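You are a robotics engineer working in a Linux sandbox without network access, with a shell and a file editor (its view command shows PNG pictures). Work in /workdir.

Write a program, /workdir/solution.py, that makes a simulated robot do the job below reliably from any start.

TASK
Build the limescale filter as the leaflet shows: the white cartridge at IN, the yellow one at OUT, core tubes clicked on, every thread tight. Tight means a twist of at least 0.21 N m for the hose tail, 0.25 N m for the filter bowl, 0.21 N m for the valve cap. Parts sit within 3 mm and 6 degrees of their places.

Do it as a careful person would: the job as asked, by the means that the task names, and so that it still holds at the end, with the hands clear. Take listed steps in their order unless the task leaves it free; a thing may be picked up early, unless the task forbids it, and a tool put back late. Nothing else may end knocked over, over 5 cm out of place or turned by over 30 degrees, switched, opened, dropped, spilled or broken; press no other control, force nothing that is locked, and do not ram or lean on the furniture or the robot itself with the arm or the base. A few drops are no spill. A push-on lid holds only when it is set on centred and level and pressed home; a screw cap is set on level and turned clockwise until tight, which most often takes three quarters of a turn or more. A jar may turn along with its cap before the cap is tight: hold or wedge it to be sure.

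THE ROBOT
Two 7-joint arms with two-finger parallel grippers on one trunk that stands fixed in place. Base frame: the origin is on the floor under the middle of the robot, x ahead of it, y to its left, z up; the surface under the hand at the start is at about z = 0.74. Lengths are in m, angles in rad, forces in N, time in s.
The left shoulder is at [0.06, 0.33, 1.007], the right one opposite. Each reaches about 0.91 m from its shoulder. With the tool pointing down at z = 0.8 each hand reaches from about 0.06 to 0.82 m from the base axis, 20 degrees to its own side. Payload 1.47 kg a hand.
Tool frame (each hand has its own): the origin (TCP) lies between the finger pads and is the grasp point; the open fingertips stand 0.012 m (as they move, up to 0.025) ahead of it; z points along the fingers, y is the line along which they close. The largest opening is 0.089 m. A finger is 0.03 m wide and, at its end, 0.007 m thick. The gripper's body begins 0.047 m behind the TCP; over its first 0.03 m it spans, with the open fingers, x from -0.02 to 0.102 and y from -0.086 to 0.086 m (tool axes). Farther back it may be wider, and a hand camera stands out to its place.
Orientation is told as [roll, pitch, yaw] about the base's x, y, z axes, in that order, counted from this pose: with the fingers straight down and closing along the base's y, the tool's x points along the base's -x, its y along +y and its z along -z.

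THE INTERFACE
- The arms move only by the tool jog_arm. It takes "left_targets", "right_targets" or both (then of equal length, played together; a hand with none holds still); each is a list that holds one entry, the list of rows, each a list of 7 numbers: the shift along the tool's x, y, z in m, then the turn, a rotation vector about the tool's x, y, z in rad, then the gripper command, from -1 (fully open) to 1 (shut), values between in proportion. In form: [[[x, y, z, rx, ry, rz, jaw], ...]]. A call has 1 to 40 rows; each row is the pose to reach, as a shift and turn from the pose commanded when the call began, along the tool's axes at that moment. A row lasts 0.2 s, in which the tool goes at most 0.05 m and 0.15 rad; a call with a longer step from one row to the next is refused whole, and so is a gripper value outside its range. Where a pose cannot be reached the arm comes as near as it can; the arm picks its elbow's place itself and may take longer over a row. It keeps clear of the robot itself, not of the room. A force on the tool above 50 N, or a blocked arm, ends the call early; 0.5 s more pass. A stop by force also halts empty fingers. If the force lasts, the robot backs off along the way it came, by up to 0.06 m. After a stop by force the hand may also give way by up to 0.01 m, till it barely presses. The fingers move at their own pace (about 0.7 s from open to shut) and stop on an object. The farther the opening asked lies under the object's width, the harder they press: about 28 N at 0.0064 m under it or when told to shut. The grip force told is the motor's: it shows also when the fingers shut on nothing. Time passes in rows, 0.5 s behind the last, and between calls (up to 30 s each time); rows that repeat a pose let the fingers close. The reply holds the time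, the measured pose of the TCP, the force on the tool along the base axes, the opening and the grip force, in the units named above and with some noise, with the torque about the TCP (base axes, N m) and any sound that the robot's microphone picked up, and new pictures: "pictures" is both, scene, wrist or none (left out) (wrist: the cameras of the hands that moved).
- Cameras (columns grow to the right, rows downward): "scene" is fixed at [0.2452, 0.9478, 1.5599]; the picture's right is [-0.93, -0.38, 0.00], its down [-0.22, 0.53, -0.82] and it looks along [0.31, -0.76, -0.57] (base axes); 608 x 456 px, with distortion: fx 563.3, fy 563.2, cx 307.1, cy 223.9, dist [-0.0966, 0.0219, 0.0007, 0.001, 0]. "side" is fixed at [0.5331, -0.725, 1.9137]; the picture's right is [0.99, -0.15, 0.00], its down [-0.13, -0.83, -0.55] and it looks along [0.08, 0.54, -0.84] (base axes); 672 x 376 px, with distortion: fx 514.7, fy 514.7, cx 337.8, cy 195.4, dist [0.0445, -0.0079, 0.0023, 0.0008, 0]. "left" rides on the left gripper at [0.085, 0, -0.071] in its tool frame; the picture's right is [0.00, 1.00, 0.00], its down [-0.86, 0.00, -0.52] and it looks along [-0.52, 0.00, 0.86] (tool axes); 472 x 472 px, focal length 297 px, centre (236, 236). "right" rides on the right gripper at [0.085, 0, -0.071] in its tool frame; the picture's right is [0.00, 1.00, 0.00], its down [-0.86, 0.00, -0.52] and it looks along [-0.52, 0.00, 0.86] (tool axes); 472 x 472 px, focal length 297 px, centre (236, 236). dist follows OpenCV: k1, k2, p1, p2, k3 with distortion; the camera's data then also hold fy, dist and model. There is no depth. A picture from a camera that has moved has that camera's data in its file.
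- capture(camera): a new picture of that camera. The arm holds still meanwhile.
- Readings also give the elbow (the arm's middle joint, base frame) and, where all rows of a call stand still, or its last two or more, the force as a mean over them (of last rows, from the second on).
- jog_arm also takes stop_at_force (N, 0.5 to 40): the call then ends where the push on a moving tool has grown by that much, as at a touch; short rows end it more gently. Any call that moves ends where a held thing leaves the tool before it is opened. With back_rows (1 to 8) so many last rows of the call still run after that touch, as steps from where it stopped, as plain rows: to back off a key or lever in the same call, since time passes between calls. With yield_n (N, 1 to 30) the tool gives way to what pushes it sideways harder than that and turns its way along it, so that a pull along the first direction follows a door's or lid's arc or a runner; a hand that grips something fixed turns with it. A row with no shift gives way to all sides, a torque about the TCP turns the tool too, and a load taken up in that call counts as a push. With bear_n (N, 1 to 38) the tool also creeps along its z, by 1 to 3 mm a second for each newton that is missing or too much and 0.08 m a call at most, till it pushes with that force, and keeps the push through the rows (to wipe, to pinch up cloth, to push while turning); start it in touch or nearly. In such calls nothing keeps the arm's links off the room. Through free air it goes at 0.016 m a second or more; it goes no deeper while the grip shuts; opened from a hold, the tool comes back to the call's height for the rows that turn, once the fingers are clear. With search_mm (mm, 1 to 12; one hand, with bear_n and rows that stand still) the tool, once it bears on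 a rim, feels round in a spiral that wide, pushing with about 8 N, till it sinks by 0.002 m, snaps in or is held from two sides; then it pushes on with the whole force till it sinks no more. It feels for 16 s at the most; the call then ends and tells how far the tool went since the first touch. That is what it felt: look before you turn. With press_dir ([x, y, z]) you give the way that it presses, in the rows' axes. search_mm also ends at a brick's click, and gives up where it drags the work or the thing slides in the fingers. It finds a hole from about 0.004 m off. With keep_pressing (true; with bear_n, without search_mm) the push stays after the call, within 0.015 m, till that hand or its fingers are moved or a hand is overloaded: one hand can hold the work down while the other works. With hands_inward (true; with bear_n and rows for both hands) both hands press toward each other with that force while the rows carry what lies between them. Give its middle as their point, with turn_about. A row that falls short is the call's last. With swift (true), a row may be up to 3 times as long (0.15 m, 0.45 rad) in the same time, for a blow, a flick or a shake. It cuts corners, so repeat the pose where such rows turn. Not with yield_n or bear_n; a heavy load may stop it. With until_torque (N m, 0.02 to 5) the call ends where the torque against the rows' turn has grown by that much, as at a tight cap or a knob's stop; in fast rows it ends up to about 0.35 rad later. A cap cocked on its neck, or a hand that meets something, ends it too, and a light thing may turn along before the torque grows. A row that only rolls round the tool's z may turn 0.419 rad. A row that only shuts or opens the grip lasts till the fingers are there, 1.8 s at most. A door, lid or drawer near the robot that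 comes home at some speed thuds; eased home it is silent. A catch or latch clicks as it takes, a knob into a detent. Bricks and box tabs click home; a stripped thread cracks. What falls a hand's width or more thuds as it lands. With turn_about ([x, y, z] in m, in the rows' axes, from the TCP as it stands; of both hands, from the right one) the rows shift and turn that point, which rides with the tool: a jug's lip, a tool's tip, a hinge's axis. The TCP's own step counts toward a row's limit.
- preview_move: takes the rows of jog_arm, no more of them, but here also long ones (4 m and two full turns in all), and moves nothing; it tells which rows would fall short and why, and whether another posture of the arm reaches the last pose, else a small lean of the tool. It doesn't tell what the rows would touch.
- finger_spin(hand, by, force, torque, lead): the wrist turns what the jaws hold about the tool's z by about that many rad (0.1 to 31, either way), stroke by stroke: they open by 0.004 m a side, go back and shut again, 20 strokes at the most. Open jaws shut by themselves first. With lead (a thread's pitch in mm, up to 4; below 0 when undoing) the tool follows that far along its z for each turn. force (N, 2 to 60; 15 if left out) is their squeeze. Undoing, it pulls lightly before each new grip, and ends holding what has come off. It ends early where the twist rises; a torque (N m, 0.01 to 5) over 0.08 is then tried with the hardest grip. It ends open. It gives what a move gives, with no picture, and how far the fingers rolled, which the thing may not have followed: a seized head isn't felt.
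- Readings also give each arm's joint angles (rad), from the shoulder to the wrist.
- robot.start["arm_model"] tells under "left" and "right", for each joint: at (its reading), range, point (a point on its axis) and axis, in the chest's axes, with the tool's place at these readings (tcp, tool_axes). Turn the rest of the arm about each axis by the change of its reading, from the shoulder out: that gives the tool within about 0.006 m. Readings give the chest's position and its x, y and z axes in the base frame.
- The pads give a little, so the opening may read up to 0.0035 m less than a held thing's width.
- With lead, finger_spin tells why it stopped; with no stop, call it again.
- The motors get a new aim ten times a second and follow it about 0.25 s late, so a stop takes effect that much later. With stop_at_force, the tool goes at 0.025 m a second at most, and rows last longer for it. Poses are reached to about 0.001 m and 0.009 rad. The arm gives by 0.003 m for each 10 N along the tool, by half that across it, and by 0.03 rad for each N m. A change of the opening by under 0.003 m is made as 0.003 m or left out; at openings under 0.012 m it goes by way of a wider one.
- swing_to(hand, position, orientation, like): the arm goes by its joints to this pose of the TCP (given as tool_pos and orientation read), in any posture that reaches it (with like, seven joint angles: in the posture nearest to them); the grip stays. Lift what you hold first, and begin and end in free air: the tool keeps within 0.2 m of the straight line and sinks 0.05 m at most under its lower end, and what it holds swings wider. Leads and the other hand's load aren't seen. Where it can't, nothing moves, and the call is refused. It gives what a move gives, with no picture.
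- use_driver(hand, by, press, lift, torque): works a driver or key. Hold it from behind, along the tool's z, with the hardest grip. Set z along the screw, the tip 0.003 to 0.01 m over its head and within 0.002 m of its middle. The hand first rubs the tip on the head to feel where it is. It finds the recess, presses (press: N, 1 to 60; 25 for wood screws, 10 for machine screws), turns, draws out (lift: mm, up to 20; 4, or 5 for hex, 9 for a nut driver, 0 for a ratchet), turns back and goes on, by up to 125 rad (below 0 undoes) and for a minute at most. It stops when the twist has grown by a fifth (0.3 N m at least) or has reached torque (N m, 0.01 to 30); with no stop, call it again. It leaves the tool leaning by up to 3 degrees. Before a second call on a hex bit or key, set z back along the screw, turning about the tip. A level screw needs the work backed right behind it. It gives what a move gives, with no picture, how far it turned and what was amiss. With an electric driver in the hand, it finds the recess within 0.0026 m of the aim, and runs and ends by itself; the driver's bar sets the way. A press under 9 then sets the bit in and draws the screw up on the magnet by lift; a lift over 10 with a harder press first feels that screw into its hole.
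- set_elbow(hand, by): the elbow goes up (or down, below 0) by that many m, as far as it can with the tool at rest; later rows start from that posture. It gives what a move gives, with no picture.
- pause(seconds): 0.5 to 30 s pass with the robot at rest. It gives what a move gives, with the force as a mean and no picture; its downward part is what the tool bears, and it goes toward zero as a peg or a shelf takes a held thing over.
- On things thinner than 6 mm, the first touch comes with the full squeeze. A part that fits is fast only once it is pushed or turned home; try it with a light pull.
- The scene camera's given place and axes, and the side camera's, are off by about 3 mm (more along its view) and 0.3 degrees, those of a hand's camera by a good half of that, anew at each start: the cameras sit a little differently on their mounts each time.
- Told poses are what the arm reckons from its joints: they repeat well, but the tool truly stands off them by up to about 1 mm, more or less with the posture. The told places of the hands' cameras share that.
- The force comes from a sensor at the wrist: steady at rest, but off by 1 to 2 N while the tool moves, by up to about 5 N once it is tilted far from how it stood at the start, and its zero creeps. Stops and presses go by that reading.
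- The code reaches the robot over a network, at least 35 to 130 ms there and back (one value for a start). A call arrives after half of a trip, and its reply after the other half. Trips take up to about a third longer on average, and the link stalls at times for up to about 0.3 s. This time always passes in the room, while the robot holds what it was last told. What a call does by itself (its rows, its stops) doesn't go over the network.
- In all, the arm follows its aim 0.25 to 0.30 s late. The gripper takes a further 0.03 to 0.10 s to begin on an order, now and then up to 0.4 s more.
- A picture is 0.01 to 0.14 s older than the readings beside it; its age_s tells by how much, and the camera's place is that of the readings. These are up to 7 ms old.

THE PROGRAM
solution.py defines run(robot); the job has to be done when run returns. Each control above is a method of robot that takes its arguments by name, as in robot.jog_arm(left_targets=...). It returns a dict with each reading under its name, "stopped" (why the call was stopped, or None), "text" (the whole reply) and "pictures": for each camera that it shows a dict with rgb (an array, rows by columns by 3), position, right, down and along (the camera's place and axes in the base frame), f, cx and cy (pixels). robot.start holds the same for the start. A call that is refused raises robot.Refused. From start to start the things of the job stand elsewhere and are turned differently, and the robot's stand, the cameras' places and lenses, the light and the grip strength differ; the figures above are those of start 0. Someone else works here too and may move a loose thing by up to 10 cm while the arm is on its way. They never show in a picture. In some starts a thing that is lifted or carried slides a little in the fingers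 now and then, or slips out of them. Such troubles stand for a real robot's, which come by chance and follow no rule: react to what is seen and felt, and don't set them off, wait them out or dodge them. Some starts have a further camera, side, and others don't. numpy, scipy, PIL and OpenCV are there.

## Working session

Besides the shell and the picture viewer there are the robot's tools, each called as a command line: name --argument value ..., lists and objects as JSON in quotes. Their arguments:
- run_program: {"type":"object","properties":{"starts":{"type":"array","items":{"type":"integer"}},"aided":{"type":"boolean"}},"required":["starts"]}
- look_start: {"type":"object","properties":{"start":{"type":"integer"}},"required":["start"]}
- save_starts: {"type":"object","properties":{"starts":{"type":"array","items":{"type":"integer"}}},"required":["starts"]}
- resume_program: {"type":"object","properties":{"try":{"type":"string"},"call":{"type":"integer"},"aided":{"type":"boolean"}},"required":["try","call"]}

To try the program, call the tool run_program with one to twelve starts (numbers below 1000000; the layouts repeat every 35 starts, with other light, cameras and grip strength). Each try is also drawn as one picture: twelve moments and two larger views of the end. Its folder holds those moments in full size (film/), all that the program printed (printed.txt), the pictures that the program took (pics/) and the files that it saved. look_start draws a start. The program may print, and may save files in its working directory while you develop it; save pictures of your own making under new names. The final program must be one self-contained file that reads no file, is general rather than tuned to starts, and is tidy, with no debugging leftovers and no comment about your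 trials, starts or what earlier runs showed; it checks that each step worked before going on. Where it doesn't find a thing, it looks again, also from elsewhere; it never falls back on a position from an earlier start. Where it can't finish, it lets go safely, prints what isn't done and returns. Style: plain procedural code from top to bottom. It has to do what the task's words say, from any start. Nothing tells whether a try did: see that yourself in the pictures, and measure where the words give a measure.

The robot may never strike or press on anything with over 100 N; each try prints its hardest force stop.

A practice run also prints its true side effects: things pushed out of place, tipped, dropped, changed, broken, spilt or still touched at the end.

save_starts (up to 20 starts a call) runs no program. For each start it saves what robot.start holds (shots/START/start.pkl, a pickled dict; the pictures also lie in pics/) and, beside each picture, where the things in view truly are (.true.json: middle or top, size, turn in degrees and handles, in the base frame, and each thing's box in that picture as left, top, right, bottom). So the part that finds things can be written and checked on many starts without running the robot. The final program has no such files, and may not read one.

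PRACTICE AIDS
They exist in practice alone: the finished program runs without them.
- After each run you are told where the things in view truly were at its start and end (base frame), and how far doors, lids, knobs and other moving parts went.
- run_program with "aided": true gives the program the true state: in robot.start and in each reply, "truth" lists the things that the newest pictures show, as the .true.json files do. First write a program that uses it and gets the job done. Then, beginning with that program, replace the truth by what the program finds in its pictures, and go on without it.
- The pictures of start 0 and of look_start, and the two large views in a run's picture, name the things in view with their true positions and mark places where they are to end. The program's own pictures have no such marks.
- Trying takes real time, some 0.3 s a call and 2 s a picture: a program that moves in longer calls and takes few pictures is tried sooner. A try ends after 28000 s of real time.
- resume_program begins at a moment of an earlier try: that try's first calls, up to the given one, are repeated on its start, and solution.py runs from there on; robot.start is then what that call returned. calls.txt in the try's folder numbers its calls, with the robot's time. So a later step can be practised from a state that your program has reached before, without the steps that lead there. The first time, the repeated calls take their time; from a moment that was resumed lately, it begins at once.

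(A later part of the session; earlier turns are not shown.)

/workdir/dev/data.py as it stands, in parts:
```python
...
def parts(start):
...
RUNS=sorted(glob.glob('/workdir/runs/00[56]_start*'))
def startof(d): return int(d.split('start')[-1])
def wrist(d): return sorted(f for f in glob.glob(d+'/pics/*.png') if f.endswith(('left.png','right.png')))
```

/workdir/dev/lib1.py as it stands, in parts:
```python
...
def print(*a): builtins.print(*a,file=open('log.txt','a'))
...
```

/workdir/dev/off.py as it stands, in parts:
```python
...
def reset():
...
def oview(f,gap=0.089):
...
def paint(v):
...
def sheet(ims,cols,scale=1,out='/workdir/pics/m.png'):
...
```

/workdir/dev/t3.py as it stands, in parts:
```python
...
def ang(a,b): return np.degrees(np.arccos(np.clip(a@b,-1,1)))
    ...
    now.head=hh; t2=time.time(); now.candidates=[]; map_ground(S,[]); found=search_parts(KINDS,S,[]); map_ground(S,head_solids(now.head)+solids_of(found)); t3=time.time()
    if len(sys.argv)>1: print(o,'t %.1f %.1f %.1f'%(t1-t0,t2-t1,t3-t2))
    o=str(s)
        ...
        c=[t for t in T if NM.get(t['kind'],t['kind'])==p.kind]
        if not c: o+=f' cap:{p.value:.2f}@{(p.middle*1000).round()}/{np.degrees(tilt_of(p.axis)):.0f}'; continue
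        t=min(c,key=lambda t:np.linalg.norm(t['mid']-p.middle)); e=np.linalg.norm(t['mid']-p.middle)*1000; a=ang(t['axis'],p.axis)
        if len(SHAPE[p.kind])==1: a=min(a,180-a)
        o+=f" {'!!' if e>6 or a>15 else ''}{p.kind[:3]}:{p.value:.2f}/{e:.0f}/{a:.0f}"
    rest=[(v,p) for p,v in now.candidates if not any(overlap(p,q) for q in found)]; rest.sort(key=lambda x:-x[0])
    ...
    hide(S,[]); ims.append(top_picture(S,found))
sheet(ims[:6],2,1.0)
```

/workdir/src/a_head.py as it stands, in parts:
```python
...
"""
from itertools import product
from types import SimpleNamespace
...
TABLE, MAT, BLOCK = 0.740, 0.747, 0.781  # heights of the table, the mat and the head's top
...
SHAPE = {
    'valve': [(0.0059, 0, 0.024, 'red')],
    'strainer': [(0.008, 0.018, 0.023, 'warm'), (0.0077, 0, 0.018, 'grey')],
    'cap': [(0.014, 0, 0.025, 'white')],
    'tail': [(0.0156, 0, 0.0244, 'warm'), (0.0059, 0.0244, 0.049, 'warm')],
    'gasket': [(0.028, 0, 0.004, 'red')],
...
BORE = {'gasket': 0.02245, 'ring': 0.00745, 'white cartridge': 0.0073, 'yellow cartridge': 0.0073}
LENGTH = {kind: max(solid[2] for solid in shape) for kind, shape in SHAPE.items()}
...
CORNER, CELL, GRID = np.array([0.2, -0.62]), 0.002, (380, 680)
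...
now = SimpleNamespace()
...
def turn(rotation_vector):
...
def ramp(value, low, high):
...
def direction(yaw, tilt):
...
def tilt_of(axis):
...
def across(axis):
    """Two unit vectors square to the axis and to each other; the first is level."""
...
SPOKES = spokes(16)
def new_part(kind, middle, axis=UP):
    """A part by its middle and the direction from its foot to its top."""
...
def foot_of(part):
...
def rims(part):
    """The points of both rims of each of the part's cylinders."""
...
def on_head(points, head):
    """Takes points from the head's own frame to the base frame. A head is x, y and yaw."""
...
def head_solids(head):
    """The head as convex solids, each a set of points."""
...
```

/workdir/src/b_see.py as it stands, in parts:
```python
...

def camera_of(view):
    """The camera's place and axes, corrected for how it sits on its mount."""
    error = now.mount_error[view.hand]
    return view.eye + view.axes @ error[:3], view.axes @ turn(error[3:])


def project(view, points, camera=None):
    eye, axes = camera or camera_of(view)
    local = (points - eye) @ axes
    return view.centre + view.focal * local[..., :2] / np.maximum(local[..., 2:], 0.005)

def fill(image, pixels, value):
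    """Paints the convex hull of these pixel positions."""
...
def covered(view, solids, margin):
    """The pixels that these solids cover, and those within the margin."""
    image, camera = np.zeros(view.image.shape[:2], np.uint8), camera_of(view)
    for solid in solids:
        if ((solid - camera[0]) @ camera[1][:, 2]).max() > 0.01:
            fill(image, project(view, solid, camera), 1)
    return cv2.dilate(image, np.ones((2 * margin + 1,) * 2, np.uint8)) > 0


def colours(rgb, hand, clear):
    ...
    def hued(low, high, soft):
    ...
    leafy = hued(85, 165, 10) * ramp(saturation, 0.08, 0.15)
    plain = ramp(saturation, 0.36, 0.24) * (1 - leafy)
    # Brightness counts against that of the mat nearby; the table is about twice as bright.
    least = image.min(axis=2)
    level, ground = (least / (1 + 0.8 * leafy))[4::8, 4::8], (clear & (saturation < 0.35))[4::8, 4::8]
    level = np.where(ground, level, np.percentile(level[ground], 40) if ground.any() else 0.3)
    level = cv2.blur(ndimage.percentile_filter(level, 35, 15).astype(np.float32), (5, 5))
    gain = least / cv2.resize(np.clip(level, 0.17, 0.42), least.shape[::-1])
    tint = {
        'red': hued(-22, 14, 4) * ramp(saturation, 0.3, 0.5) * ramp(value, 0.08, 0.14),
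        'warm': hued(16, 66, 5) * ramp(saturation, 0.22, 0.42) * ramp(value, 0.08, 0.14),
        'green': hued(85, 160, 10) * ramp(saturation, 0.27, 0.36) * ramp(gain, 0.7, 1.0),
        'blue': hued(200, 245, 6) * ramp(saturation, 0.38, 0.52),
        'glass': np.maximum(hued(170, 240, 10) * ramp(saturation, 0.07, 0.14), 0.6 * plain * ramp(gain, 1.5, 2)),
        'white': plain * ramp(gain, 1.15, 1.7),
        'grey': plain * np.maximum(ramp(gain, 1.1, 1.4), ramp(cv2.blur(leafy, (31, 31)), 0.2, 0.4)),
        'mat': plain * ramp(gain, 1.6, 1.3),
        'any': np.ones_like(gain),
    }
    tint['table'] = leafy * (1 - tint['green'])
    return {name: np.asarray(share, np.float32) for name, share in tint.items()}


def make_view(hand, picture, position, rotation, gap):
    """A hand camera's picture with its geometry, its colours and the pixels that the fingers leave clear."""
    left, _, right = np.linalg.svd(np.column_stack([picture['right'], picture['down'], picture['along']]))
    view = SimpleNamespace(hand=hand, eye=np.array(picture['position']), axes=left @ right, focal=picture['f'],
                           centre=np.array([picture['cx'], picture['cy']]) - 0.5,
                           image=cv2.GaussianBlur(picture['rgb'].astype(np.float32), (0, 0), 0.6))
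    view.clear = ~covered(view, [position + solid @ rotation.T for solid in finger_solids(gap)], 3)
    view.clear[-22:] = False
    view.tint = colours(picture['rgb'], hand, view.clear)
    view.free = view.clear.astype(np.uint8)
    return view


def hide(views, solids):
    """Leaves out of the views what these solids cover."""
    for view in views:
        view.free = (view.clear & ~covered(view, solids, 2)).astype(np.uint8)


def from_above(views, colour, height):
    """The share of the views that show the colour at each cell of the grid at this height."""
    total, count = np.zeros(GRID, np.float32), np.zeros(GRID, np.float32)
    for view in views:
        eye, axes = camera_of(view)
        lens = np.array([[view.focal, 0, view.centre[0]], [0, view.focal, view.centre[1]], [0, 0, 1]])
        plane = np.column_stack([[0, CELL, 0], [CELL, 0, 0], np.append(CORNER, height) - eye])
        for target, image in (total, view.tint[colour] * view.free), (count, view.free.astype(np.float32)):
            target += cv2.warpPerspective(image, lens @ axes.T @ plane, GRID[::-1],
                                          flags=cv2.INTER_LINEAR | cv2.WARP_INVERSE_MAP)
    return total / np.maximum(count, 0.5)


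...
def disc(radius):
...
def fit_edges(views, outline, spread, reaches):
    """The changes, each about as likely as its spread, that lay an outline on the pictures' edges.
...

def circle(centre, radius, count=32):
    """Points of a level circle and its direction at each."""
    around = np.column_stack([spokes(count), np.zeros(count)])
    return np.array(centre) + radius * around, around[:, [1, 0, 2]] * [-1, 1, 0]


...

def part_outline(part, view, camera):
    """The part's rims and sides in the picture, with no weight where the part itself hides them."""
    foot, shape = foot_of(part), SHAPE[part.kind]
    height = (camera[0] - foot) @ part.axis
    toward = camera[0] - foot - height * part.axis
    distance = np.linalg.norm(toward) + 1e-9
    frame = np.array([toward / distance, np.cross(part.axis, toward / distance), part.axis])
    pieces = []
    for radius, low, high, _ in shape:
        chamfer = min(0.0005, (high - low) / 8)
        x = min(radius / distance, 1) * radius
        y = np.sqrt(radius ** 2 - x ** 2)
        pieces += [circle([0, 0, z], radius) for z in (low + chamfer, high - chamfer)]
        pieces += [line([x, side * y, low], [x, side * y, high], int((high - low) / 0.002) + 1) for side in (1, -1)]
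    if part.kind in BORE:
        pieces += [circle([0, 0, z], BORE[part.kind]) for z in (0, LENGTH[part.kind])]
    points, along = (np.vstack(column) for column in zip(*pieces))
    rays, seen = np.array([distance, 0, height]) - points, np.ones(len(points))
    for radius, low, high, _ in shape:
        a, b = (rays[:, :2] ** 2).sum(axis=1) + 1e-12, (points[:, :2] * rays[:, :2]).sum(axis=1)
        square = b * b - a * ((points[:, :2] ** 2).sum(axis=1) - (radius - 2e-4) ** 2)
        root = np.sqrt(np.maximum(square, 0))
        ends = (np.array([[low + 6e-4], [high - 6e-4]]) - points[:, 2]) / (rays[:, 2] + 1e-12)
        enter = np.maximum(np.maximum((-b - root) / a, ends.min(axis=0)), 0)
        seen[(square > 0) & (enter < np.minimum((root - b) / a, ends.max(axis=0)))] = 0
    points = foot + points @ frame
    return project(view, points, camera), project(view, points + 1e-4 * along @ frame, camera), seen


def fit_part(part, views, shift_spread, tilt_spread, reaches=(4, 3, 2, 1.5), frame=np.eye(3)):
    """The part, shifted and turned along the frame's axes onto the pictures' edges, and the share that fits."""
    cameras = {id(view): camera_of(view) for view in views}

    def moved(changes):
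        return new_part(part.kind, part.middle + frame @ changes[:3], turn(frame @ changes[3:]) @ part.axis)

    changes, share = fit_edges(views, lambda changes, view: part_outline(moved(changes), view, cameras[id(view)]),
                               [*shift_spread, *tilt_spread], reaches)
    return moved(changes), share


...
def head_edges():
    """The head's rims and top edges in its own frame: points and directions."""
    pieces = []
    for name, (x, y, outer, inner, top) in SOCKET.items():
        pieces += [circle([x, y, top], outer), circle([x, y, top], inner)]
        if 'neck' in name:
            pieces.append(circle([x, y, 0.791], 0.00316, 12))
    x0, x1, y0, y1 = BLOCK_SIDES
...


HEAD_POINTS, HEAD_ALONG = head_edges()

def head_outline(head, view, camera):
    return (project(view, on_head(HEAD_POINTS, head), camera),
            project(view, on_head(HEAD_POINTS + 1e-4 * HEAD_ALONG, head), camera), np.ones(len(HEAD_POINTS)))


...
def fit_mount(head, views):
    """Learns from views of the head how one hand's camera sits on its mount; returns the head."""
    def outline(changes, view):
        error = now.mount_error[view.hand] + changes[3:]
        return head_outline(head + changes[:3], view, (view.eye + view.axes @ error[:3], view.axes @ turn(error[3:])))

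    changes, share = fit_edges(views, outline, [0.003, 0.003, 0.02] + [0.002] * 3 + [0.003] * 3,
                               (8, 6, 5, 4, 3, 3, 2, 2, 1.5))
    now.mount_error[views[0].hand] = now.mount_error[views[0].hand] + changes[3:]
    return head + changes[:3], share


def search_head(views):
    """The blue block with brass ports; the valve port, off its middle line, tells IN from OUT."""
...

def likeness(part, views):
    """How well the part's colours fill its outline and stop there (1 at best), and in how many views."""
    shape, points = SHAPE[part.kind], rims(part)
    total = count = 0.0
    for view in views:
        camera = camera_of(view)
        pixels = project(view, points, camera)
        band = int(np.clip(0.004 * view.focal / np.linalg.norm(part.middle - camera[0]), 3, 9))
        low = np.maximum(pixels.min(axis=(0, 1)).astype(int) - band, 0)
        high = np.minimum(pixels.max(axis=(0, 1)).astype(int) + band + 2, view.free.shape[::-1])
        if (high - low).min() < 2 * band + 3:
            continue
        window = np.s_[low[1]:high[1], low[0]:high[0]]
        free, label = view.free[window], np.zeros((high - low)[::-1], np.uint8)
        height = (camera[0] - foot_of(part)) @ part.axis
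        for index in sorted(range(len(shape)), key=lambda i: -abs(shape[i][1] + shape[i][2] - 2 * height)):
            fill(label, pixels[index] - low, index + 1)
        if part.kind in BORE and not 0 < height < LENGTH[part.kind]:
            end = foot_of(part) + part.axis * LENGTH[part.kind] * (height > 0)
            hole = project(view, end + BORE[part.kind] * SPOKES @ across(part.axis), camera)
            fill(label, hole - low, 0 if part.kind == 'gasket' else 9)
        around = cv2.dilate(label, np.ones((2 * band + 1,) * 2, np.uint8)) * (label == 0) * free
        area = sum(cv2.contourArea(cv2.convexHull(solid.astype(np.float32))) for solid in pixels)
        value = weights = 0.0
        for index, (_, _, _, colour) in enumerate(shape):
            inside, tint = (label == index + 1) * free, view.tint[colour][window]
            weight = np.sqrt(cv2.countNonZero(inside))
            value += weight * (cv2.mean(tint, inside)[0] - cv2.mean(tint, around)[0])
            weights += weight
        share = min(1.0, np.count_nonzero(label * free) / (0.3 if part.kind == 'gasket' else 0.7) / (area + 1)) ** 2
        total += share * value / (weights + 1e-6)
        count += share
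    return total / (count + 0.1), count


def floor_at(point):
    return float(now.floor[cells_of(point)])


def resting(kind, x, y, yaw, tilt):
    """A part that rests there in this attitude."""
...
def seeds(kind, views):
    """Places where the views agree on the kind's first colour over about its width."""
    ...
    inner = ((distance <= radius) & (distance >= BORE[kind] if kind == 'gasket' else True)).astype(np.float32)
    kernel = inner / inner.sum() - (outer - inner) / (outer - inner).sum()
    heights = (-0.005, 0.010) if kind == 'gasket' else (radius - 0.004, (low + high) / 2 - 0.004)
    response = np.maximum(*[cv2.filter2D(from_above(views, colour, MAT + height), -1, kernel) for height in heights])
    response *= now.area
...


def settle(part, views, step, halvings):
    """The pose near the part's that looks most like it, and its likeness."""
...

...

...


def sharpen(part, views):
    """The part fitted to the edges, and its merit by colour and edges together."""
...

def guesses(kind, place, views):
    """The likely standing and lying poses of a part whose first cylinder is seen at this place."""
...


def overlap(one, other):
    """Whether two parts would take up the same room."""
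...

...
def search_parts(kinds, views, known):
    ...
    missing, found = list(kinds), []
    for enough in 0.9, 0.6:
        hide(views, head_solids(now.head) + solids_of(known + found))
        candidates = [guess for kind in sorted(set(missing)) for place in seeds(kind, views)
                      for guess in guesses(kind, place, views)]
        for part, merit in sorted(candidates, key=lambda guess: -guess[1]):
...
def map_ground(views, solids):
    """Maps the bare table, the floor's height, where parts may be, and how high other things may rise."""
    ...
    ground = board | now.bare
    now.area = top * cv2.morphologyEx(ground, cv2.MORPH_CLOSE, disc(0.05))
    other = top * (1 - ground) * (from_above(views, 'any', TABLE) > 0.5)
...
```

```bash
cd /workdir/dev; cat >> off.py <<'E'
NM={'white':'white cartridge','yellow':'yellow cartridge'}
def crop(v,parts,size=150,tint=False,pad=1.5):
    p=parts[0]; uv=project(v,rims(p)).reshape(-1,2); m=(uv.min(0)+uv.max(0))/2; h=(uv.max(0)-uv.min(0)).max()/2*pad+4; z=size/2/h
    M=np.array([[-z,0,size/2+z*m[0]],[0,-z,size/2+z*m[1]]])
    im=cv2.warpAffine(paint(v) if tint else (255*(v.rgb/255.)**0.75).astype(np.uint8),M,(size,size),flags=cv2.INTER_CUBIC)
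    for p,col in zip(parts,[(255,0,255),(0,255,255),(255,255,0)]):
        q,_,w=part_outline(p,v,camera_of(v))
        for a in q[w>0]@M[:,:2].T+M[:,2]: cv2.circle(im,tuple((a*16).round().astype(int)),9,col,-1,cv2.LINE_AA,4)
    return im
def best_views(p,V,n):
    W=[v for v in V if likeness(p,[v])[1]>0.5]; W.sort(key=lambda v:np.linalg.norm(v.eye-p.middle)); return (W+V)[:n]
def setup(s):
    d=[d for d in RUNS if startof(d)==s][0]; reset(); V=[oview(f) for f in wrist(d)]; S=V[:10]
    head=search_head(S)
    for h in SIDE: now.head,_=fit_mount(head,[v for v in V if v.hand==h])
    now.candidates=[]; map_ground(S,[]); hide(V,head_solids(now.head))
    return V,S,[new_part(NM.get(t['kind'],t['kind']),t['mid'],t['axis']) for t in parts(s) if t['kind']!='head']
E
cat > t4.py <<'E'
from off import *
ims=[]
for a in sys.argv[1:]:
    s,k,i=a.split(':'); V,S,T=setup(int(s)); p=[t for t in T if t.kind.startswith(k)][int(i)]
    W=best_views(p,S,3); ims+=[crop(v,[p],tint=t) for v in W for t in(0,1)]
    print(a,[tuple(np.round(likeness(p,[v]),2).tolist()) for v in S if likeness(p,[v])[1]>0.05],round(sharpen(p,S)[1],2))
sheet(ims,12,0.85)
E
python3 t4.py 10:str:0 10:str:1 10:tai:0 10:whi:0 10:yel:0 10:bow:0 24:str:0 24:whi:0 4:val:0 4:tai:0 4:tai:1 4:bow:0 4:whi:0 4:yel:0 4:tub:0 40:tai:0
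```

```text
10:str:0 [(0.29, 1.0), (0.21, 1.0), (0.3, 1.0), (0.22, 1.0)] 0.6
10:str:1 [(0.22, 1.0), (0.23, 1.0), (0.13, 1.0)] 0.44
10:tai:0 [(0.18, 1.0), (0.33, 1.0), (0.19, 1.0), (0.15, 1.0)] 0.28
10:whi:0 [(0.16, 0.66), (0.6, 1.0), (0.47, 1.0), (0.56, 1.0), (0.7, 1.0), (0.64, 1.0)] 0.93
10:yel:0 [(0.41, 0.34), (0.4, 1.0), (0.02, 1.0), (0.12, 1.0), (0.32, 1.0)] 0.73
10:bow:0 [(0.24, 0.19), (0.14, 1.0), (0.14, 0.97), (0.16, 0.93), (0.32, 1.0), (0.2, 1.0)] 0.46
24:str:0 [(0.32, 1.0), (0.37, 1.0), (0.33, 1.0), (0.35, 1.0), (0.32, 0.69), (0.36, 0.78)] 0.66
24:whi:0 [(0.49, 1.0), (0.59, 1.0), (0.52, 1.0), (0.35, 1.0), (0.33, 1.0), (0.73, 1.0), (0.62, 1.0)] 0.98
4:val:0 [(0.27, 1.0), (0.21, 1.0), (0.22, 1.0), (0.18, 1.0), (0.16, 0.68)] 0.49
4:tai:0 [(0.33, 1.0), (0.2, 1.0), (0.21, 1.0), (0.26, 1.0), (0.16, 1.0), (0.05, 0.11)] 0.44
4:tai:1 [(0.13, 1.0), (0.2, 1.0), (0.12, 1.0), (0.22, 1.0), (0.12, 1.0), (0.11, 1.0)] 0.28
4:bow:0 [(0.27, 1.0), (0.06, 0.09), (0.18, 1.0), (0.32, 0.68), (0.22, 1.0), (0.21, 1.0)] 0.35
4:whi:0 [(0.42, 1.0), (0.67, 1.0), (0.36, 1.0), (0.07, 0.21), (0.7, 1.0), (0.64, 1.0)] 1.01
4:yel:0 [(0.37, 1.0), (0.36, 1.0), (0.49, 0.19), (0.35, 1.0), (0.36, 1.0), (0.46, 1.0)] 0.91
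4:tub:0 [(0.59, 1.0), (0.62, 1.0), (0.6, 1.0), (0.76, 1.0), (0.71, 1.0), (0.58, 1.0)] 1.11
40:tai:0 [(0.21, 0.67), (0.26, 1.0), (0.09, 0.11), (0.23, 1.0), (0.12, 0.26)] 0.38
```

View /workdir/pics/m.png

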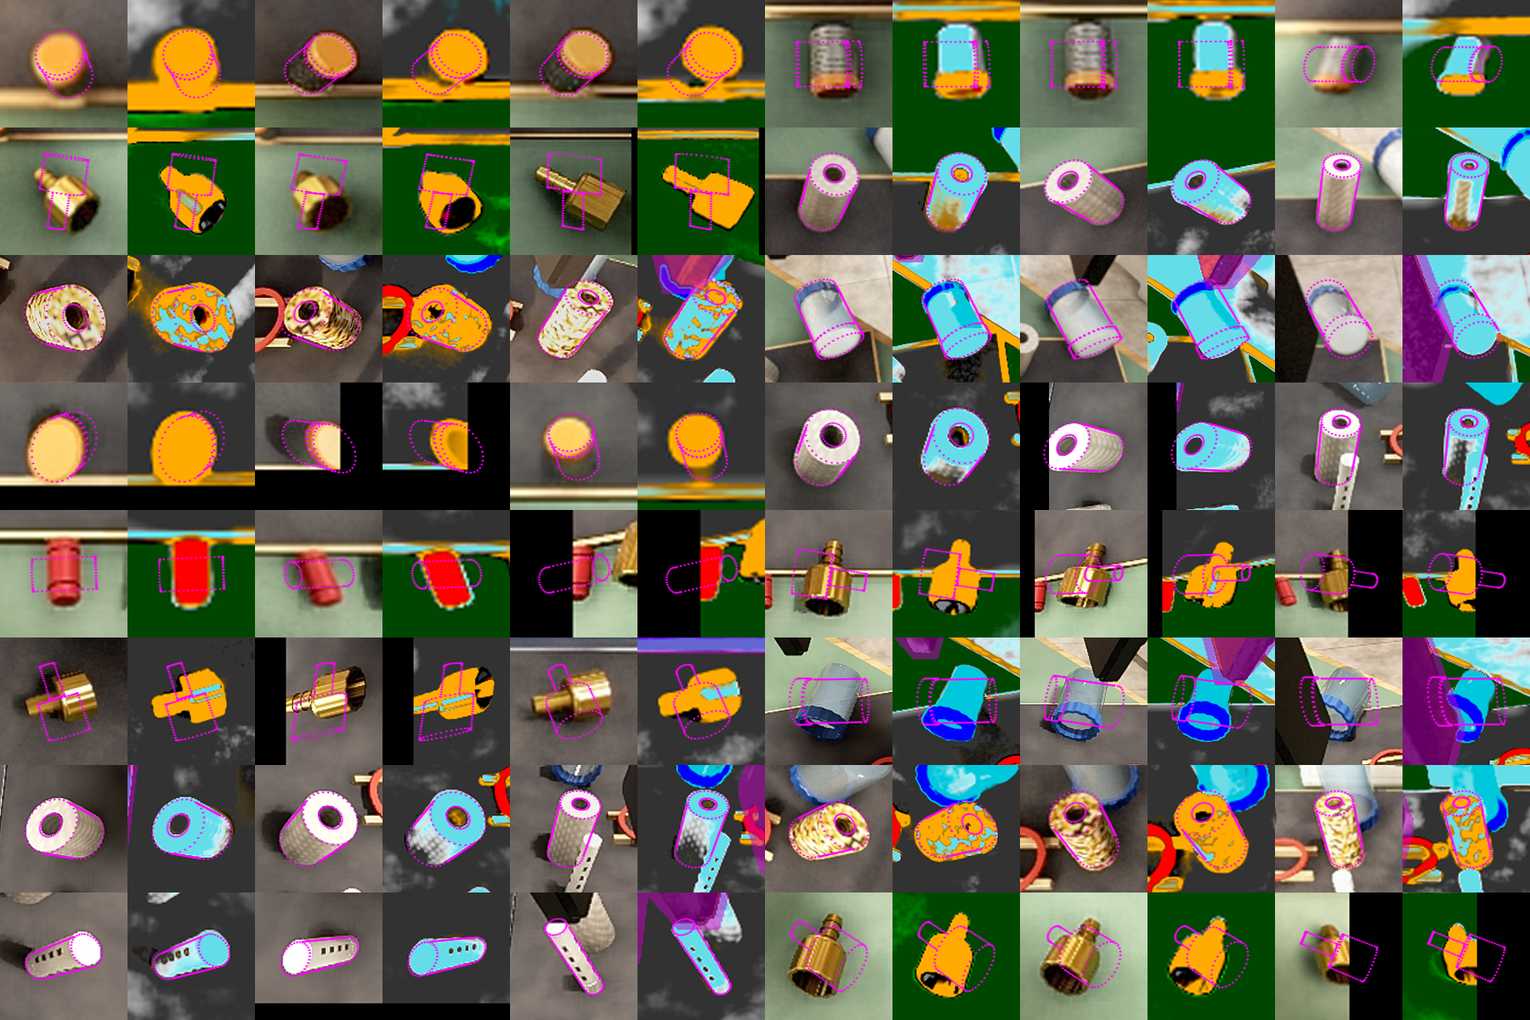

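```bash
cd /workdir; python3 - <<'E'
s=open('src/b_see.py').read()
# cached cameras
s=s.replace('''def camera_of(view):
    """The camera's place and axes, corrected for how it sits on its mount."""
    error = now.mount_error[view.hand]
    return view.eye + view.axes @ error[:3], view.axes @ turn(error[3:])


def project(view, points, camera=None):
    eye, axes = camera or camera_of(view)
    local = (points - eye) @ axes
''','''def aim(view, error):
    """Sets the camera's place and axes from the told ones and the error of its mount."""
    eye, axes = view.told
    view.eye, view.axes = eye + axes @ error[:3], axes @ turn(error[3:])


def project(view, points):
    local = (points - view.eye) @ view.axes
''')
s=s.replace('''    image, camera = np.zeros(view.image.shape[:2], np.uint8), camera_of(view)
    for solid in solids:
        if ((solid - camera[0]) @ camera[1][:, 2]).max() > 0.01:
            fill(image, project(view, solid, camera), 1)''','''    image = np.zeros(view.image.shape[:2], np.uint8)
    for solid in solids:
        if ((solid - view.eye) @ view.axes[:, 2]).max() > 0.01:
            fill(image, project(view, solid), 1)''')
s=s.replace("""eye=np.array(picture['position']), axes=left @ right, focal""","""told=(np.array(picture['position']), left @ right), focal""")
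s=s.replace("""    view.clear = ~covered(view, [position""","""    aim(view, now.mount_error[hand])
    view.clear = ~covered(view, [position""")
s=s.replace("""        eye, axes = camera_of(view)
        lens""","""        lens""").replace("np.append(CORNER, height) - eye])","np.append(CORNER, height) - view.eye])").replace("lens @ axes.T @ plane","lens @ view.axes.T @ plane")
s=s.replace("def part_outline(part, view, camera):","def part_outline(part, view):").replace("""    height = (camera[0] - foot) @ part.axis
    toward = camera[0] - foot""","""    height = (view.eye - foot) @ part.axis
    toward = view.eye - foot""").replace("project(view, points, camera), project(view, points + 1e-4 * along @ frame, camera), seen","project(view, points), project(view, points + 1e-4 * along @ frame), seen")
s=s.replace("""    cameras = {id(view): camera_of(view) for view in views}

    def moved""","""    def moved""").replace("part_outline(moved(changes), view, cameras[id(view)])","part_outline(moved(changes), view)")
s=s.replace('''def head_outline(head, view, camera):
    return (project(view, on_head(HEAD_POINTS, head), camera),
            project(view, on_head(HEAD_POINTS + 1e-4 * HEAD_ALONG, head), camera), np.ones(len(HEAD_POINTS)))''','''def head_outline(head, view):
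    return (project(view, on_head(HEAD_POINTS, head)), project(view, on_head(HEAD_POINTS + 1e-4 * HEAD_ALONG, head)),
            np.ones(len(HEAD_POINTS)))''')
s=s.replace("""    cameras = {id(view): camera_of(view) for view in views}
    changes, share = fit_edges(views, lambda changes, view: head_outline(head + changes, view, cameras[id(view)]),""","""    changes, share = fit_edges(views, lambda changes, view: head_outline(head + changes, view),""")
s=s.replace("""        error = now.mount_error[view.hand] + changes[3:]
        return head_outline(head + changes[:3], view, (view.eye + view.axes @ error[:3], view.axes @ turn(error[3:])))
""","""        aim(view, changes[3:])
        return head_outline(head + changes[:3], view)
""").replace("""    now.mount_error[views[0].hand] = now.mount_error[views[0].hand] + changes[3:]
""","""    for view in views:
        now.mount_error[view.hand] = changes[3:]
        aim(view, changes[3:])
""")
a=s.index("def likeness(part, views):"); b=s.index("def floor_at(point):")
s=s[:a]+'''def likeness(part, views):
    """How well the part's colours fill its outline and stop there (1 at best), and in how many views."""
    shape, points, foot = SHAPE[part.kind], rims(part), foot_of(part)
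    total = count = 0.0
    for view in views:
        pixels, height = project(view, points), (view.eye - foot) @ part.axis
        band = int(min(3.5 + 0.25 / np.linalg.norm(part.middle - view.eye), 7))
        left, top, width, depth = cv2.boundingRect(pixels.reshape(-1, 2).astype(np.float32))
        x, y = max(left - band, 0), max(top - band, 0)
        window = np.s_[y:max(top + depth + band, 0), x:max(left + width + band, 0)]
        free = view.free[window]
        if min(free.shape) < 2 * band + 2:
            continue
        label = np.zeros_like(free)
        for index in sorted(range(len(shape)), key=lambda i: -abs(shape[i][1] + shape[i][2] - 2 * height)):
            fill(label, pixels[index] - (x, y), index + 1)
        if part.kind in BORE and not 0 < height < LENGTH[part.kind]:
            hole = foot + part.axis * LENGTH[part.kind] * (height > 0) + BORE[part.kind] * SPOKES @ across(part.axis)
            fill(label, project(view, hole) - (x, y), 0 if part.kind == 'gasket' else 9)
        around = cv2.dilate(label, np.ones((2 * band + 1,) * 2, np.uint8)) * (label == 0) * free
        value = weights = 0.0
        for index, (_, _, _, colour) in enumerate(shape):
            inside, tint = (label == index + 1) * free, view.tint[colour][window]
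            weight = cv2.countNonZero(inside) ** 0.5 * (0.5 if colour == 'grey' else 1)
            value += weight * (cv2.mean(tint, inside)[0] - cv2.mean(tint, around)[0])
            weights += weight
        share = (cv2.countNonZero(label * free) / (cv2.countNonZero(label) + 1)
                 * free.size / (width + 2 * band) / (depth + 2 * band)) ** 2
        total += share * value / (weights + 1e-6)
        count += share
    return total / (count + 0.05), count


'''+s[b:]
a=s.index("    heights = (-0.005"); b=s.index("def settle(")
s=s[:a]+'''
    def response(height):
        return cv2.filter2D(from_above(views, colour, MAT - 0.004 + height) ** 2, -1, kernel)

    if kind == 'gasket':
        fit = np.maximum(response(0), response(0.014))
    else:
        fit = np.maximum(response(radius), (response(0.8 * low + 0.2 * high) + response(0.1 * low + 0.9 * high)) / 2)
    fit *= now.area
    peaks = np.argwhere((fit == cv2.dilate(fit, disc(max(0.015, radius)))) & (fit > 0.08))
    return [CORNER + CELL * peak for peak in sorted(peaks, key=lambda peak: -fit[tuple(peak)])[:10]]


'''+s[b:]
s=s.replace("now.area = top * cv2.morphologyEx(ground, cv2.MORPH_CLOSE, disc(0.05))","now.area = cv2.erode(top, disc(0.012)) * cv2.morphologyEx(ground, cv2.MORPH_CLOSE, disc(0.07))")
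s=s.replace("""def circle(centre, radius, count=32):""","""@cache
def circle(centre, radius, count=32):""").replace("circle([0, 0, z], radius)","circle((0, 0, z), radius)").replace("circle([0, 0, z], BORE","circle((0, 0, z), BORE").replace("circle([x, y, top], outer), circle([x, y, top], inner)","circle((x, y, top), outer), circle((x, y, top), inner)").replace("circle([x, y, 0.791]","circle((x, y, 0.791)")
open('src/b_see.py','w').write(s)
s=open('src/a_head.py').read().replace("from itertools","from functools import cache\nfrom itertools"); open('src/a_head.py','w').write(s)
s=open('dev/off.py').read().replace("part_outline(p,v,camera_of(v))","part_outline(p,v)"); open('dev/off.py','w').write(s)
E
python3 --version; cd dev; cat > t5.py <<'E'
from off import *
for s in map(int,sys.argv[1:]):
    V,S,T=setup(s); o=str(s)
    for k in SHAPE:
        sd=seeds(k,S); o+=f' | {k[:3]} {len(sd)}:'
        for t in T:
            if t.kind==k:
                d=[np.linalg.norm(q-t.middle[:2]) for q in sd]+[9]; i=np.argmin(d); o+=f" {'!!' if d[i]>0.02 else ''}#{i}/{d[i]*1000:.0f}"
    print(o)
E
python3 t5.py 3 4 10 24 37 40 41 43 47 50 51 58 60 63 66 67
```

```text
Python 3.13.15
3 | val 9: #0/1 | str 10: #1/1 #0/1 | cap 10: | tai 10: #1/9 #0/4 | gas 10: #0/0 #1/0 | tub 10: #0/1 #1/3 | whi 10: #2/4 | yel 10: #2/4 | rin 2: #0/2 #1/3 | bow 10: !!#0/21 #1/11
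4 | val 9: #0/3 | str 10: #1/1 #0/3 | cap 10: | tai 10: #0/5 !!#6/95 | gas 10: #0/0 #1/2 | tub 10: #1/1 #0/3 | whi 10: #9/5 | yel 10: #3/10 | rin 2: #0/3 #1/4 | bow 10: !!#0/31 #2/1
10 | val 10: #0/1 | str 10: #0/2 #5/9 | cap 10: | tai 10: #1/4 #0/18 | gas 10: #0/2 #1/3 | tub 10: #2/1 #1/1 | whi 10: !!#3/90 | yel 10: #4/7 | rin 2: #1/1 #0/0 | bow 10: #4/2 #0/6
24 | val 9: #0/1 | str 10: #1/1 #0/1 | cap 10: | tai 10: #0/2 #1/18 | gas 10: #1/3 #0/2 | tub 10: #1/1 #0/3 | whi 10: #7/4 | yel 10: #2/2 | rin 2: #1/6 #0/2 | bow 10: !!#0/24 !!#1/24
37 | val 9: #1/3 | str 10: #1/4 #0/1 | cap 10: | tai 10: #2/14 #0/2 | gas 9: #1/4 #0/3 | tub 10: #1/4 #0/1 | whi 10: #5/2 | yel 10: #2/6 | rin 2: #0/6 #1/3 | bow 10: #0/15 #1/1
40 | val 9: #0/1 | str 10: #1/2 #0/2 | cap 10: | tai 10: #0/4 #1/11 | gas 10: #0/2 #1/3 | tub 10: #1/1 #0/1 | whi 10: #1/0 | yel 10: #2/3 | rin 2: #1/4 #0/3 | bow 10: !!#2/25 !!#0/24
41 | val 9: #0/1 | str 10: #1/3 #0/3 | cap 10: | tai 10: #2/6 #0/7 | gas 10: #0/4 #1/2 | tub 10: #1/4 #0/1 | whi 10: #1/6 | yel 10: #1/3 | rin 2: #0/8 #1/5 | bow 10: !!#1/23 #0/1
43 | val 9: #0/1 | str 10: #0/1 #1/1 | cap 10: | tai 10: #1/2 #0/2 | gas 10: #0/0 #1/2 | tub 10: #1/1 #0/1 | whi 10: #1/4 | yel 10: #2/9 | rin 2: #1/4 #0/0 | bow 10: !!#0/21 !!#3/21
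47 | val 9: #0/1 | str 10: #0/1 #1/9 | cap 10: | tai 10: #1/4 #0/10 | gas 10: #0/0 #1/3 | tub 10: #1/1 #0/1 | whi 10: #1/4 | yel 10: #2/4 | rin 2: #1/9 #0/1 | bow 10: !!#0/28 #1/5
50 | val 9: #0/1 | str 10: #1/2 #0/1 | cap 10: | tai 10: #0/2 #1/17 | gas 10: #0/2 #1/0 | tub 10: #1/1 #0/1 | whi 10: #1/2 | yel 10: #2/4 | rin 2: #1/4 #0/4 | bow 10: !!#0/20 #1/3
51 | val 9: #0/2 | str 10: #3/10 #0/1 | cap 10: | tai 10: #1/5 #8/9 | gas 10: #1/0 #0/2 | tub 10: #2/1 #0/3 | whi 10: #1/2 | yel 10: #0/4 | rin 2: #1/2 #0/3 | bow 9: !!#0/26 #1/11
58 | val 9: #0/1 | str 10: #0/1 #1/2 | cap 10: | tai 10: #1/10 #0/6 | gas 10: #1/2 #0/0 | tub 10: #1/1 #0/1 | whi 10: #1/4 | yel 10: #2/2 | rin 2: #1/2 #0/4 | bow 10: !!#0/25 !!#1/27
60 | val 9: #0/2 | str 10: #1/2 #0/1 | cap 10: | tai 10: #1/8 #0/14 | gas 10: #0/2 #1/0 | tub 10: #1/1 #0/1 | whi 10: #7/6 | yel 10: #2/3 | rin 3: #1/3 #0/4 | bow 10: !!#3/23 !!#0/22
63 | val 9: #0/4 | str 10: #1/3 #0/1 | cap 10: | tai 10: #0/17 #1/12 | gas 10: #1/2 #0/2 | tub 10: #1/1 #0/1 | whi 10: #1/1 | yel 10: #2/1 | rin 2: #1/3 #0/2 | bow 10: !!#0/26 !!#1/21
66 | val 10: #0/0 | str 10: #0/0 #1/1 | cap 10: | tai 10: !!#0/22 #1/2 | gas 10: #1/2 #0/2 | tub 10: #1/1 #0/3 | whi 10: #8/6 | yel 10: #2/1 | rin 1: !!#0/634 #0/4 | bow 10: !!#0/24 #2/10
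67 | val 9: #0/1 | str 10: #0/3 #1/1 | cap 10: | tai 10: #1/11 #0/16 | gas 10: #1/0 #0/0 | tub 10: #2/1 #0/1 | whi 10: #4/5 | yel 10: #2/2 | rin 1: !!#0/685 #0/4 | bow 9: !!#1/21 #2/15
```

```bash
cd /workdir; sed -i 's|kernel = inner / inner.sum() - (outer - inner) / (outer - inner).sum()|kernel = inner / inner.sum() - 1.6 * (outer - inner) / (outer - inner).sum()|; s|(fit > 0.08)|(fit > 0.04)|' src/b_see.py; cd dev; cat > t6.py <<'E'
from off import *
for s in [3,4,10,24,37,40,41,43,47,50,51,58,60,63,66,67]:
    V,S,T=setup(s); o=str(s)
    for p in T:
        if p.kind!='ring': continue
        r=[]
        for v in best_views(p,S,3):
            im=cv2.GaussianBlur(v.rgb.astype(np.float32)/255,(0,0),0.8); im=im*(1+(now.balance[v.hand]-1)*ramp(im[...,1],1,0.6)[...,None])+0.02
            hsv=cv2.cvtColor(im,cv2.COLOR_RGB2HSV); uv=project(v,p.middle+0.006*UP+0.014*SPOKES@across(UP)).round().astype(int).clip(0,471)
            m=np.median(hsv[uv[:,1],uv[:,0]],0); tb=hsv[v.tint['table']>0.9]
            r.append(f"h{m[0]:.0f} s{m[1]:.2f} v{m[2]:.2f} g{v.tint['green'][uv[:,1],uv[:,0]].mean():.1f}")
        o+=' | '+', '.join(r)+f" T h{np.median(tb[:,0]):.0f} s{np.median(tb[:,1]):.2f},{np.percentile(tb[:,1],98):.2f} v{np.median(tb[:,2]):.2f}"
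    print(o)
E
python3 t6.py; python3 t5.py 4 10 24 51 60 66
```

```text
3 | h116 s0.47 v0.69 g1.0, h112 s0.37 v0.85 g1.0, h115 s0.28 v0.49 g0.0 T h120 s0.23,0.30 v0.64 | h111 s0.30 v0.87 g0.3, h107 s0.48 v0.92 g1.0, h109 s0.48 v0.79 g1.0 T h120 s0.23,0.30 v0.64
4 | h108 s0.43 v0.92 g1.0, h111 s0.44 v0.83 g1.0, h106 s0.40 v0.97 g1.0 T h111 s0.19,0.27 v0.82 | h100 s0.20 v1.02 g0.0, h108 s0.40 v0.94 g1.0, h106 s0.40 v0.97 g1.0 T h116 s0.21,0.29 v0.73
10 | h114 s0.59 v0.41 g0.9, h113 s0.14 v0.91 g0.0, h115 s0.33 v0.89 g0.7 T h132 s0.21,0.26 v0.68 | h101 s0.36 v0.86 g0.9, h100 s0.45 v0.80 g1.0, h100 s0.42 v0.77 g1.0 T h114 s0.22,0.30 v0.53
24 | h109 s0.29 v0.98 g0.4, h114 s0.35 v0.87 g0.8, h113 s0.44 v0.90 g1.0 T h124 s0.18,0.25 v0.74 | h114 s0.46 v0.80 g1.0, h108 s0.39 v0.59 g0.9, h111 s0.45 v0.70 g1.0 T h119 s0.20,0.26 v0.70
37 | h109 s0.42 v0.87 g1.0, h114 s0.55 v0.57 g1.0, h110 s0.43 v0.87 g1.0 T h115 s0.21,0.29 v0.74 | h107 s0.45 v0.90 g1.0, h108 s0.46 v0.91 g1.0, h108 s0.46 v0.88 g1.0 T h108 s0.20,0.25 v0.80
40 | h105 s0.33 v0.96 g0.6, h111 s0.48 v0.84 g1.0, h110 s0.45 v0.88 g1.0 T h116 s0.20,0.28 v0.72 | h104 s0.47 v0.89 g1.0, h108 s0.50 v0.80 g1.0, h104 s0.47 v0.91 g1.0 T h108 s0.21,0.28 v0.75
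41 | h116 s0.52 v0.57 g1.0, h117 s0.39 v0.76 g1.0, h117 s0.38 v0.75 g0.9 T h130 s0.20,0.26 v0.63 | h108 s0.42 v0.84 g1.0, h115 s0.48 v0.68 g1.0, h109 s0.45 v0.81 g1.0 T h120 s0.20,0.27 v0.68
43 | h116 s0.29 v0.66 g0.1, h117 s0.48 v0.64 g1.0, h117 s0.47 v0.68 g1.0 T h127 s0.22,0.27 v0.54 | h114 s0.45 v0.87 g1.0, h114 s0.47 v0.81 g1.0, h114 s0.49 v0.92 g1.0 T h123 s0.22,0.27 v0.72
47 | h116 s0.18 v0.84 g0.0, h115 s0.26 v0.90 g0.1, h117 s0.41 v0.82 g1.0 T h128 s0.21,0.26 v0.65 | h122 s0.32 v0.84 g0.5, h121 s0.45 v0.76 g1.0, h122 s0.46 v0.93 g1.0 T h140 s0.22,0.25 v0.81
50 | h111 s0.36 v0.86 g0.8, h114 s0.46 v0.83 g1.0, h114 s0.48 v0.84 g1.0 T h123 s0.20,0.60 v0.73 | h113 s0.37 v0.92 g1.0, h114 s0.45 v0.96 g1.0, h115 s0.44 v0.82 g1.0 T h123 s0.24,0.31 v0.63
51 | h115 s0.55 v0.48 g1.0, h112 s0.43 v0.78 g1.0, h112 s0.33 v0.77 g0.8 T h132 s0.21,0.25 v0.60 | h113 s0.52 v0.75 g1.0, h112 s0.45 v0.79 g1.0, h113 s0.51 v0.69 g1.0 T h118 s0.21,0.28 v0.69
58 | h109 s0.20 v0.93 g0.0, h115 s0.57 v0.48 g0.8, h113 s0.43 v0.89 g1.0 T h122 s0.19,0.26 v0.71 | h116 s0.43 v0.75 g1.0, h112 s0.43 v0.84 g1.0, h113 s0.35 v0.75 g0.7 T h123 s0.24,0.31 v0.55
60 | h125 s0.33 v0.83 g0.6, h121 s0.43 v0.74 g1.0, h126 s0.31 v0.84 g0.4 T h133 s0.21,0.27 v0.68 | h113 s0.43 v0.84 g1.0, h115 s0.47 v0.90 g1.0, h114 s0.46 v0.90 g1.0 T h121 s0.20,0.27 v0.74
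63 | h117 s0.52 v0.60 g1.0, h111 s0.30 v0.89 g0.4, h108 s0.28 v0.94 g0.3 T h121 s0.18,0.25 v0.78 | h112 s0.45 v0.87 g1.0, h113 s0.47 v0.83 g1.0, h112 s0.45 v0.88 g1.0 T h119 s0.19,0.27 v0.76
66 | h114 s0.21 v0.99 g0.1, h115 s0.27 v0.97 g0.2, h118 s0.10 v1.02 g0.0 T h127 s0.19,0.25 v0.70 | h111 s0.38 v0.90 g0.9, h111 s0.38 v0.79 g0.9, h115 s0.48 v0.87 g1.0 T h125 s0.20,0.25 v0.75
67 | h104 s0.21 v0.87 g0.0, h98 s0.22 v0.90 g0.0, h80 s0.21 v0.52 g0.0 T h127 s0.20,0.26 v0.67 | h114 s0.28 v0.83 g0.2, h119 s0.49 v0.71 g1.0, h120 s0.49 v0.68 g1.0 T h127 s0.20,0.26 v0.67
4 | val 9: #0/3 | str 10: #1/1 #0/3 | cap 10: | tai 10: #0/7 !!#6/95 | gas 10: #0/0 #1/2 | tub 10: #1/1 #0/3 | whi 10: #6/5 | yel 10: !!#1/203 | rin 2: #0/3 #1/4 | bow 9: !!#0/33 #3/1
10 | val 10: #0/1 | str 10: #2/2 #0/9 | cap 10: | tai 10: #1/4 #0/18 | gas 10: #0/2 #1/3 | tub 10: #2/1 #1/1 | whi 10: #6/5 | yel 10: #7/10 | rin 2: #1/5 #0/7 | bow 10: !!#7/98 #0/6
24 | val 9: #0/1 | str 10: #1/1 #0/1 | cap 10: | tai 10: #0/2 #2/18 | gas 10: #1/3 #0/2 | tub 10: #1/1 #0/3 | whi 10: #5/4 | yel 10: #5/2 | rin 2: #1/6 #0/2 | bow 9: !!#2/26 !!#0/26
51 | val 9: #0/2 | str 10: #1/10 #0/1 | cap 10: | tai 10: #8/8 #7/9 | gas 10: #1/0 #0/2 | tub 10: #2/1 #0/3 | whi 10: #1/2 | yel 10: #2/4 | rin 2: #1/2 #0/3 | bow 10: !!#0/30 !!#5/24
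60 | val 9: #0/2 | str 10: #1/2 #0/1 | cap 10: | tai 10: #2/8 #0/14 | gas 10: #0/2 #1/0 | tub 10: #1/1 #0/1 | whi 10: #2/11 | yel 10: #4/5 | rin 3: #1/3 #0/4 | bow 10: !!#0/25 !!#2/25
66 | val 10: #0/0 | str 10: #0/0 #1/1 | cap 10: | tai 10: !!#1/22 #0/2 | gas 10: #0/2 #1/2 | tub 10: #1/1 #0/3 | whi 10: #7/7 | yel 10: #3/1 | rin 1: !!#0/634 #0/4 | bow 10: !!#0/26 !!#7/108
```

```bash
cd /workdir; python3 - <<'E'
s=open('src/b_see.py').read()
s=s.replace("""        'green': hued(85, 160, 10) * ramp(saturation, 0.27, 0.36) * ramp(gain, 0.7, 1.0),
""","""        'green': leafy * np.maximum(ramp(saturation, 0.27, 0.36) * ramp(lit, 0.7, 0.9), ramp(lit, 1.15, 1.3)),
""").replace("""    tint = {
""","""    lit = value * (cv2.blur(leafy, (121, 121)) + 0.1) / (cv2.blur(leafy * value, (121, 121)) + 0.05)
    tint = {
""").replace("""    tint['table'] = leafy * (1 - tint['green'])
""","").replace("""        'any':""","""        'table': leafy,
        'any':""")
s=s.replace("- 1.6 * (outer - inner)","- 1.2 * (outer - inner)").replace("MAT - 0.004 + height) ** 2, -1","MAT - 0.004 + height) ** 1.5, -1").replace("fit[tuple(peak)])[:10]]","fit[tuple(peak)])[:24]]")
a=s.index("def guesses(kind, place, views):"); b=s.index("def overlap(")
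s=s[:a]+'''def views_of(part, views, count):
    """The nearest views that show the part."""
    nearest = sorted(views, key=lambda view: np.linalg.norm(view.eye - part.middle))
    return [view for view in nearest if likeness(part, [view])[1] > 0.2][:count]


def poses_at(kind, place):
    """The ways in which a part may rest with its first cylinder at this place."""
    _, low, high, _ = SHAPE[kind][0]
    attitudes = [(0, 0)] + [(0, np.pi)] * (len(SHAPE[kind]) > 1)
    if kind not in ('gasket', 'ring'):
        attitudes += product(np.arange(4 * len(SHAPE[kind])) * np.pi / 4, [np.pi / 2] + [1.92] * (kind == 'tail'))
    offset = (LENGTH[kind] - low - high) / 2
    return [resting(kind, *(place + offset * direction(*attitude)[:2]), *attitude) for attitude in attitudes]


def guesses(kind, places, views, count):
    """The likeliest poses of a part at the most promising of these places, with their merits."""
    trials = []
    for place in places:
        parts = poses_at(kind, place)
        near = views_of(parts[0], views, 5)
        ranked = sorted(((likeness(part, near[:3])[0], part) for part in parts), key=lambda guess: -guess[0])
        trials.append((ranked[0][0], [part for _, part in ranked[:5]] + parts[:1], near))
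    found = []
    for value, parts, near in sorted(trials, key=lambda trial: -trial[0])[:count]:
        if value > 0.1:
            rough = sorted((settle(part, near[:3], 0.005, 1) for part in parts), key=lambda guess: -guess[1])
            found += [sharpen(settle(part, near, 0.002, 1)[0], near) for part, value in rough[:2]
                      if value > max(0.8 * rough[0][1], 0.2)]
    return found


'''+s[b:]
s=s.replace("""        candidates = [guess for kind in sorted(set(missing)) for place in seeds(kind, views)
                      for guess in guesses(kind, place, views)]""","""        candidates = [guess for kind in sorted(set(missing))
                      for guess in guesses(kind, seeds(kind, views), views, missing.count(kind) + 3)]""")
s=s.replace("for enough in 0.9, 0.6:","for enough in 0.95, 0.8, 0.6:")
open('src/b_see.py','w').write(s)
s=open('dev/t3.py').read()
s=s.replace("a=ang(t['axis'],p.axis)","a=abs(t['tilt']-np.degrees(tilt_of(p.axis)))").replace("        if len(SHAPE[p.kind])==1: a=min(a,180-a)\n","")
s=s.replace("""o+=f" {'!!' if e>6 or a>15 else ''}{p.kind[:3]}:{p.value:.2f}/{e:.0f}/{a:.0f}\"""","""o+=f" {'!!' if e>6 or a>8 else ''}{p.kind[:3]}:{p.value:.2f}/{e:.0f}/{a:.0f}" if e>6 or a>8 or p.value<0.8 else ''""")
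s=s.replace("if not c: o+=f' cap:{p.value:.2f}@{(p.middle*1000).round()}/{np.degrees(tilt_of(p.axis)):.0f}'; continue","if not c: o+=f' cap:{p.value:.2f}/{np.degrees(tilt_of(p.axis)):.0f}'; continue")
s=s.replace("    if len(sys.argv)>1: print(o,","    if 0: print(o,").replace("o=str(s)","o=f'S{s} {t3-t2:.0f}s'").replace("sheet(ims[:6],2,1.0)","sheet(ims[:4],2,1.0,f'/tmp/top{len(sys.argv)}_{sys.argv[1]}.png')")
open('dev/t3.py','w').write(s)
E
cd dev; (OMP_NUM_THREADS=1 python3 t3.py 3 4 10 24 37 40 41 43 > /tmp/a.txt &  OMP_NUM_THREADS=1 python3 t3.py 47 50 51 58 60 63 66 67 > /tmp/b.txt; wait); cat /tmp/a.txt /tmp/b.txt
```

```text
   14 S10 19s cap:1.19/0 str:0.74/2/0 !!tai:0.65/7/1 | next [('yel', 0.74), ('yel', 0.74)]
   16 S24 17s cap:1.10/0 str:0.78/2/0 | next [('tub', 0.81), ('tub', 0.81)]
   16 S3 17s cap:1.26/0 !!tai:0.61/10/1 | next [('cap', 0.71), ('cap', 0.71)]
   16 S4 18s cap:1.15/0 !!bow:0.63/16/0 | next [('cap', 0.7), ('cap', 0.63)]
   16 S37 21s cap:1.15/0 val:0.77/5/0 !!bow:0.74/7/8 !!tai:0.61/16/0 | next [('tub', 0.82), ('tub', 0.78)]
   15 S40 19s cap:1.21/0 !!tai:0.86/13/90 !!str:0.77/177/0 | next [('cap', 0.76), ('whi', 0.73)]
   14 S41 20s cap:1.36/0 !!tai:0.95/9/9 !!str:0.94/6/0 !!str:0.90/6/0 | next [('cap', 0.7), ('cap', 0.65)]
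   16 S43 15s cap:1.29/0 !!tai:0.72/1/18 | next [('cap', 0.73), ('cap', 0.61)]
   15 S47 16s cap:1.13/0 !!str:0.91/3/10 !!bow:0.60/24/6 | next [('cap', 0.72), ('str', 0.67)]
   16 S50 18s cap:1.27/0 !!tai:0.74/3/90 | next [('cap', 0.78), ('cap', 0.77)]
   16 S51 16s cap:1.02/94 bow:0.77/2/0 | next [('str', 0.54), ('str', 0.53)]
   15 S58 15s cap:1.18/93 !!tai:1.12/1/10 | next [('cap', 0.67), ('cap', 0.67)]
   16 S60 17s cap:1.23/0 !!str:0.67/12/75 | next [('tub', 0.87), ('tub', 0.84)]
   16 S63 11s cap:1.17/83 !!tai:0.99/14/90 | next [('cap', 0.76), ('whi', 0.73)]
   16 S66 16s cap:1.20/0 | next [('cap', 0.77), ('whi', 0.7)]
   16 S67 16s cap:1.20/0 !!tub:0.94/270/89 !!bow:0.72/23/0 | next [('tub', 0.83), ('tub', 0.83)]
```

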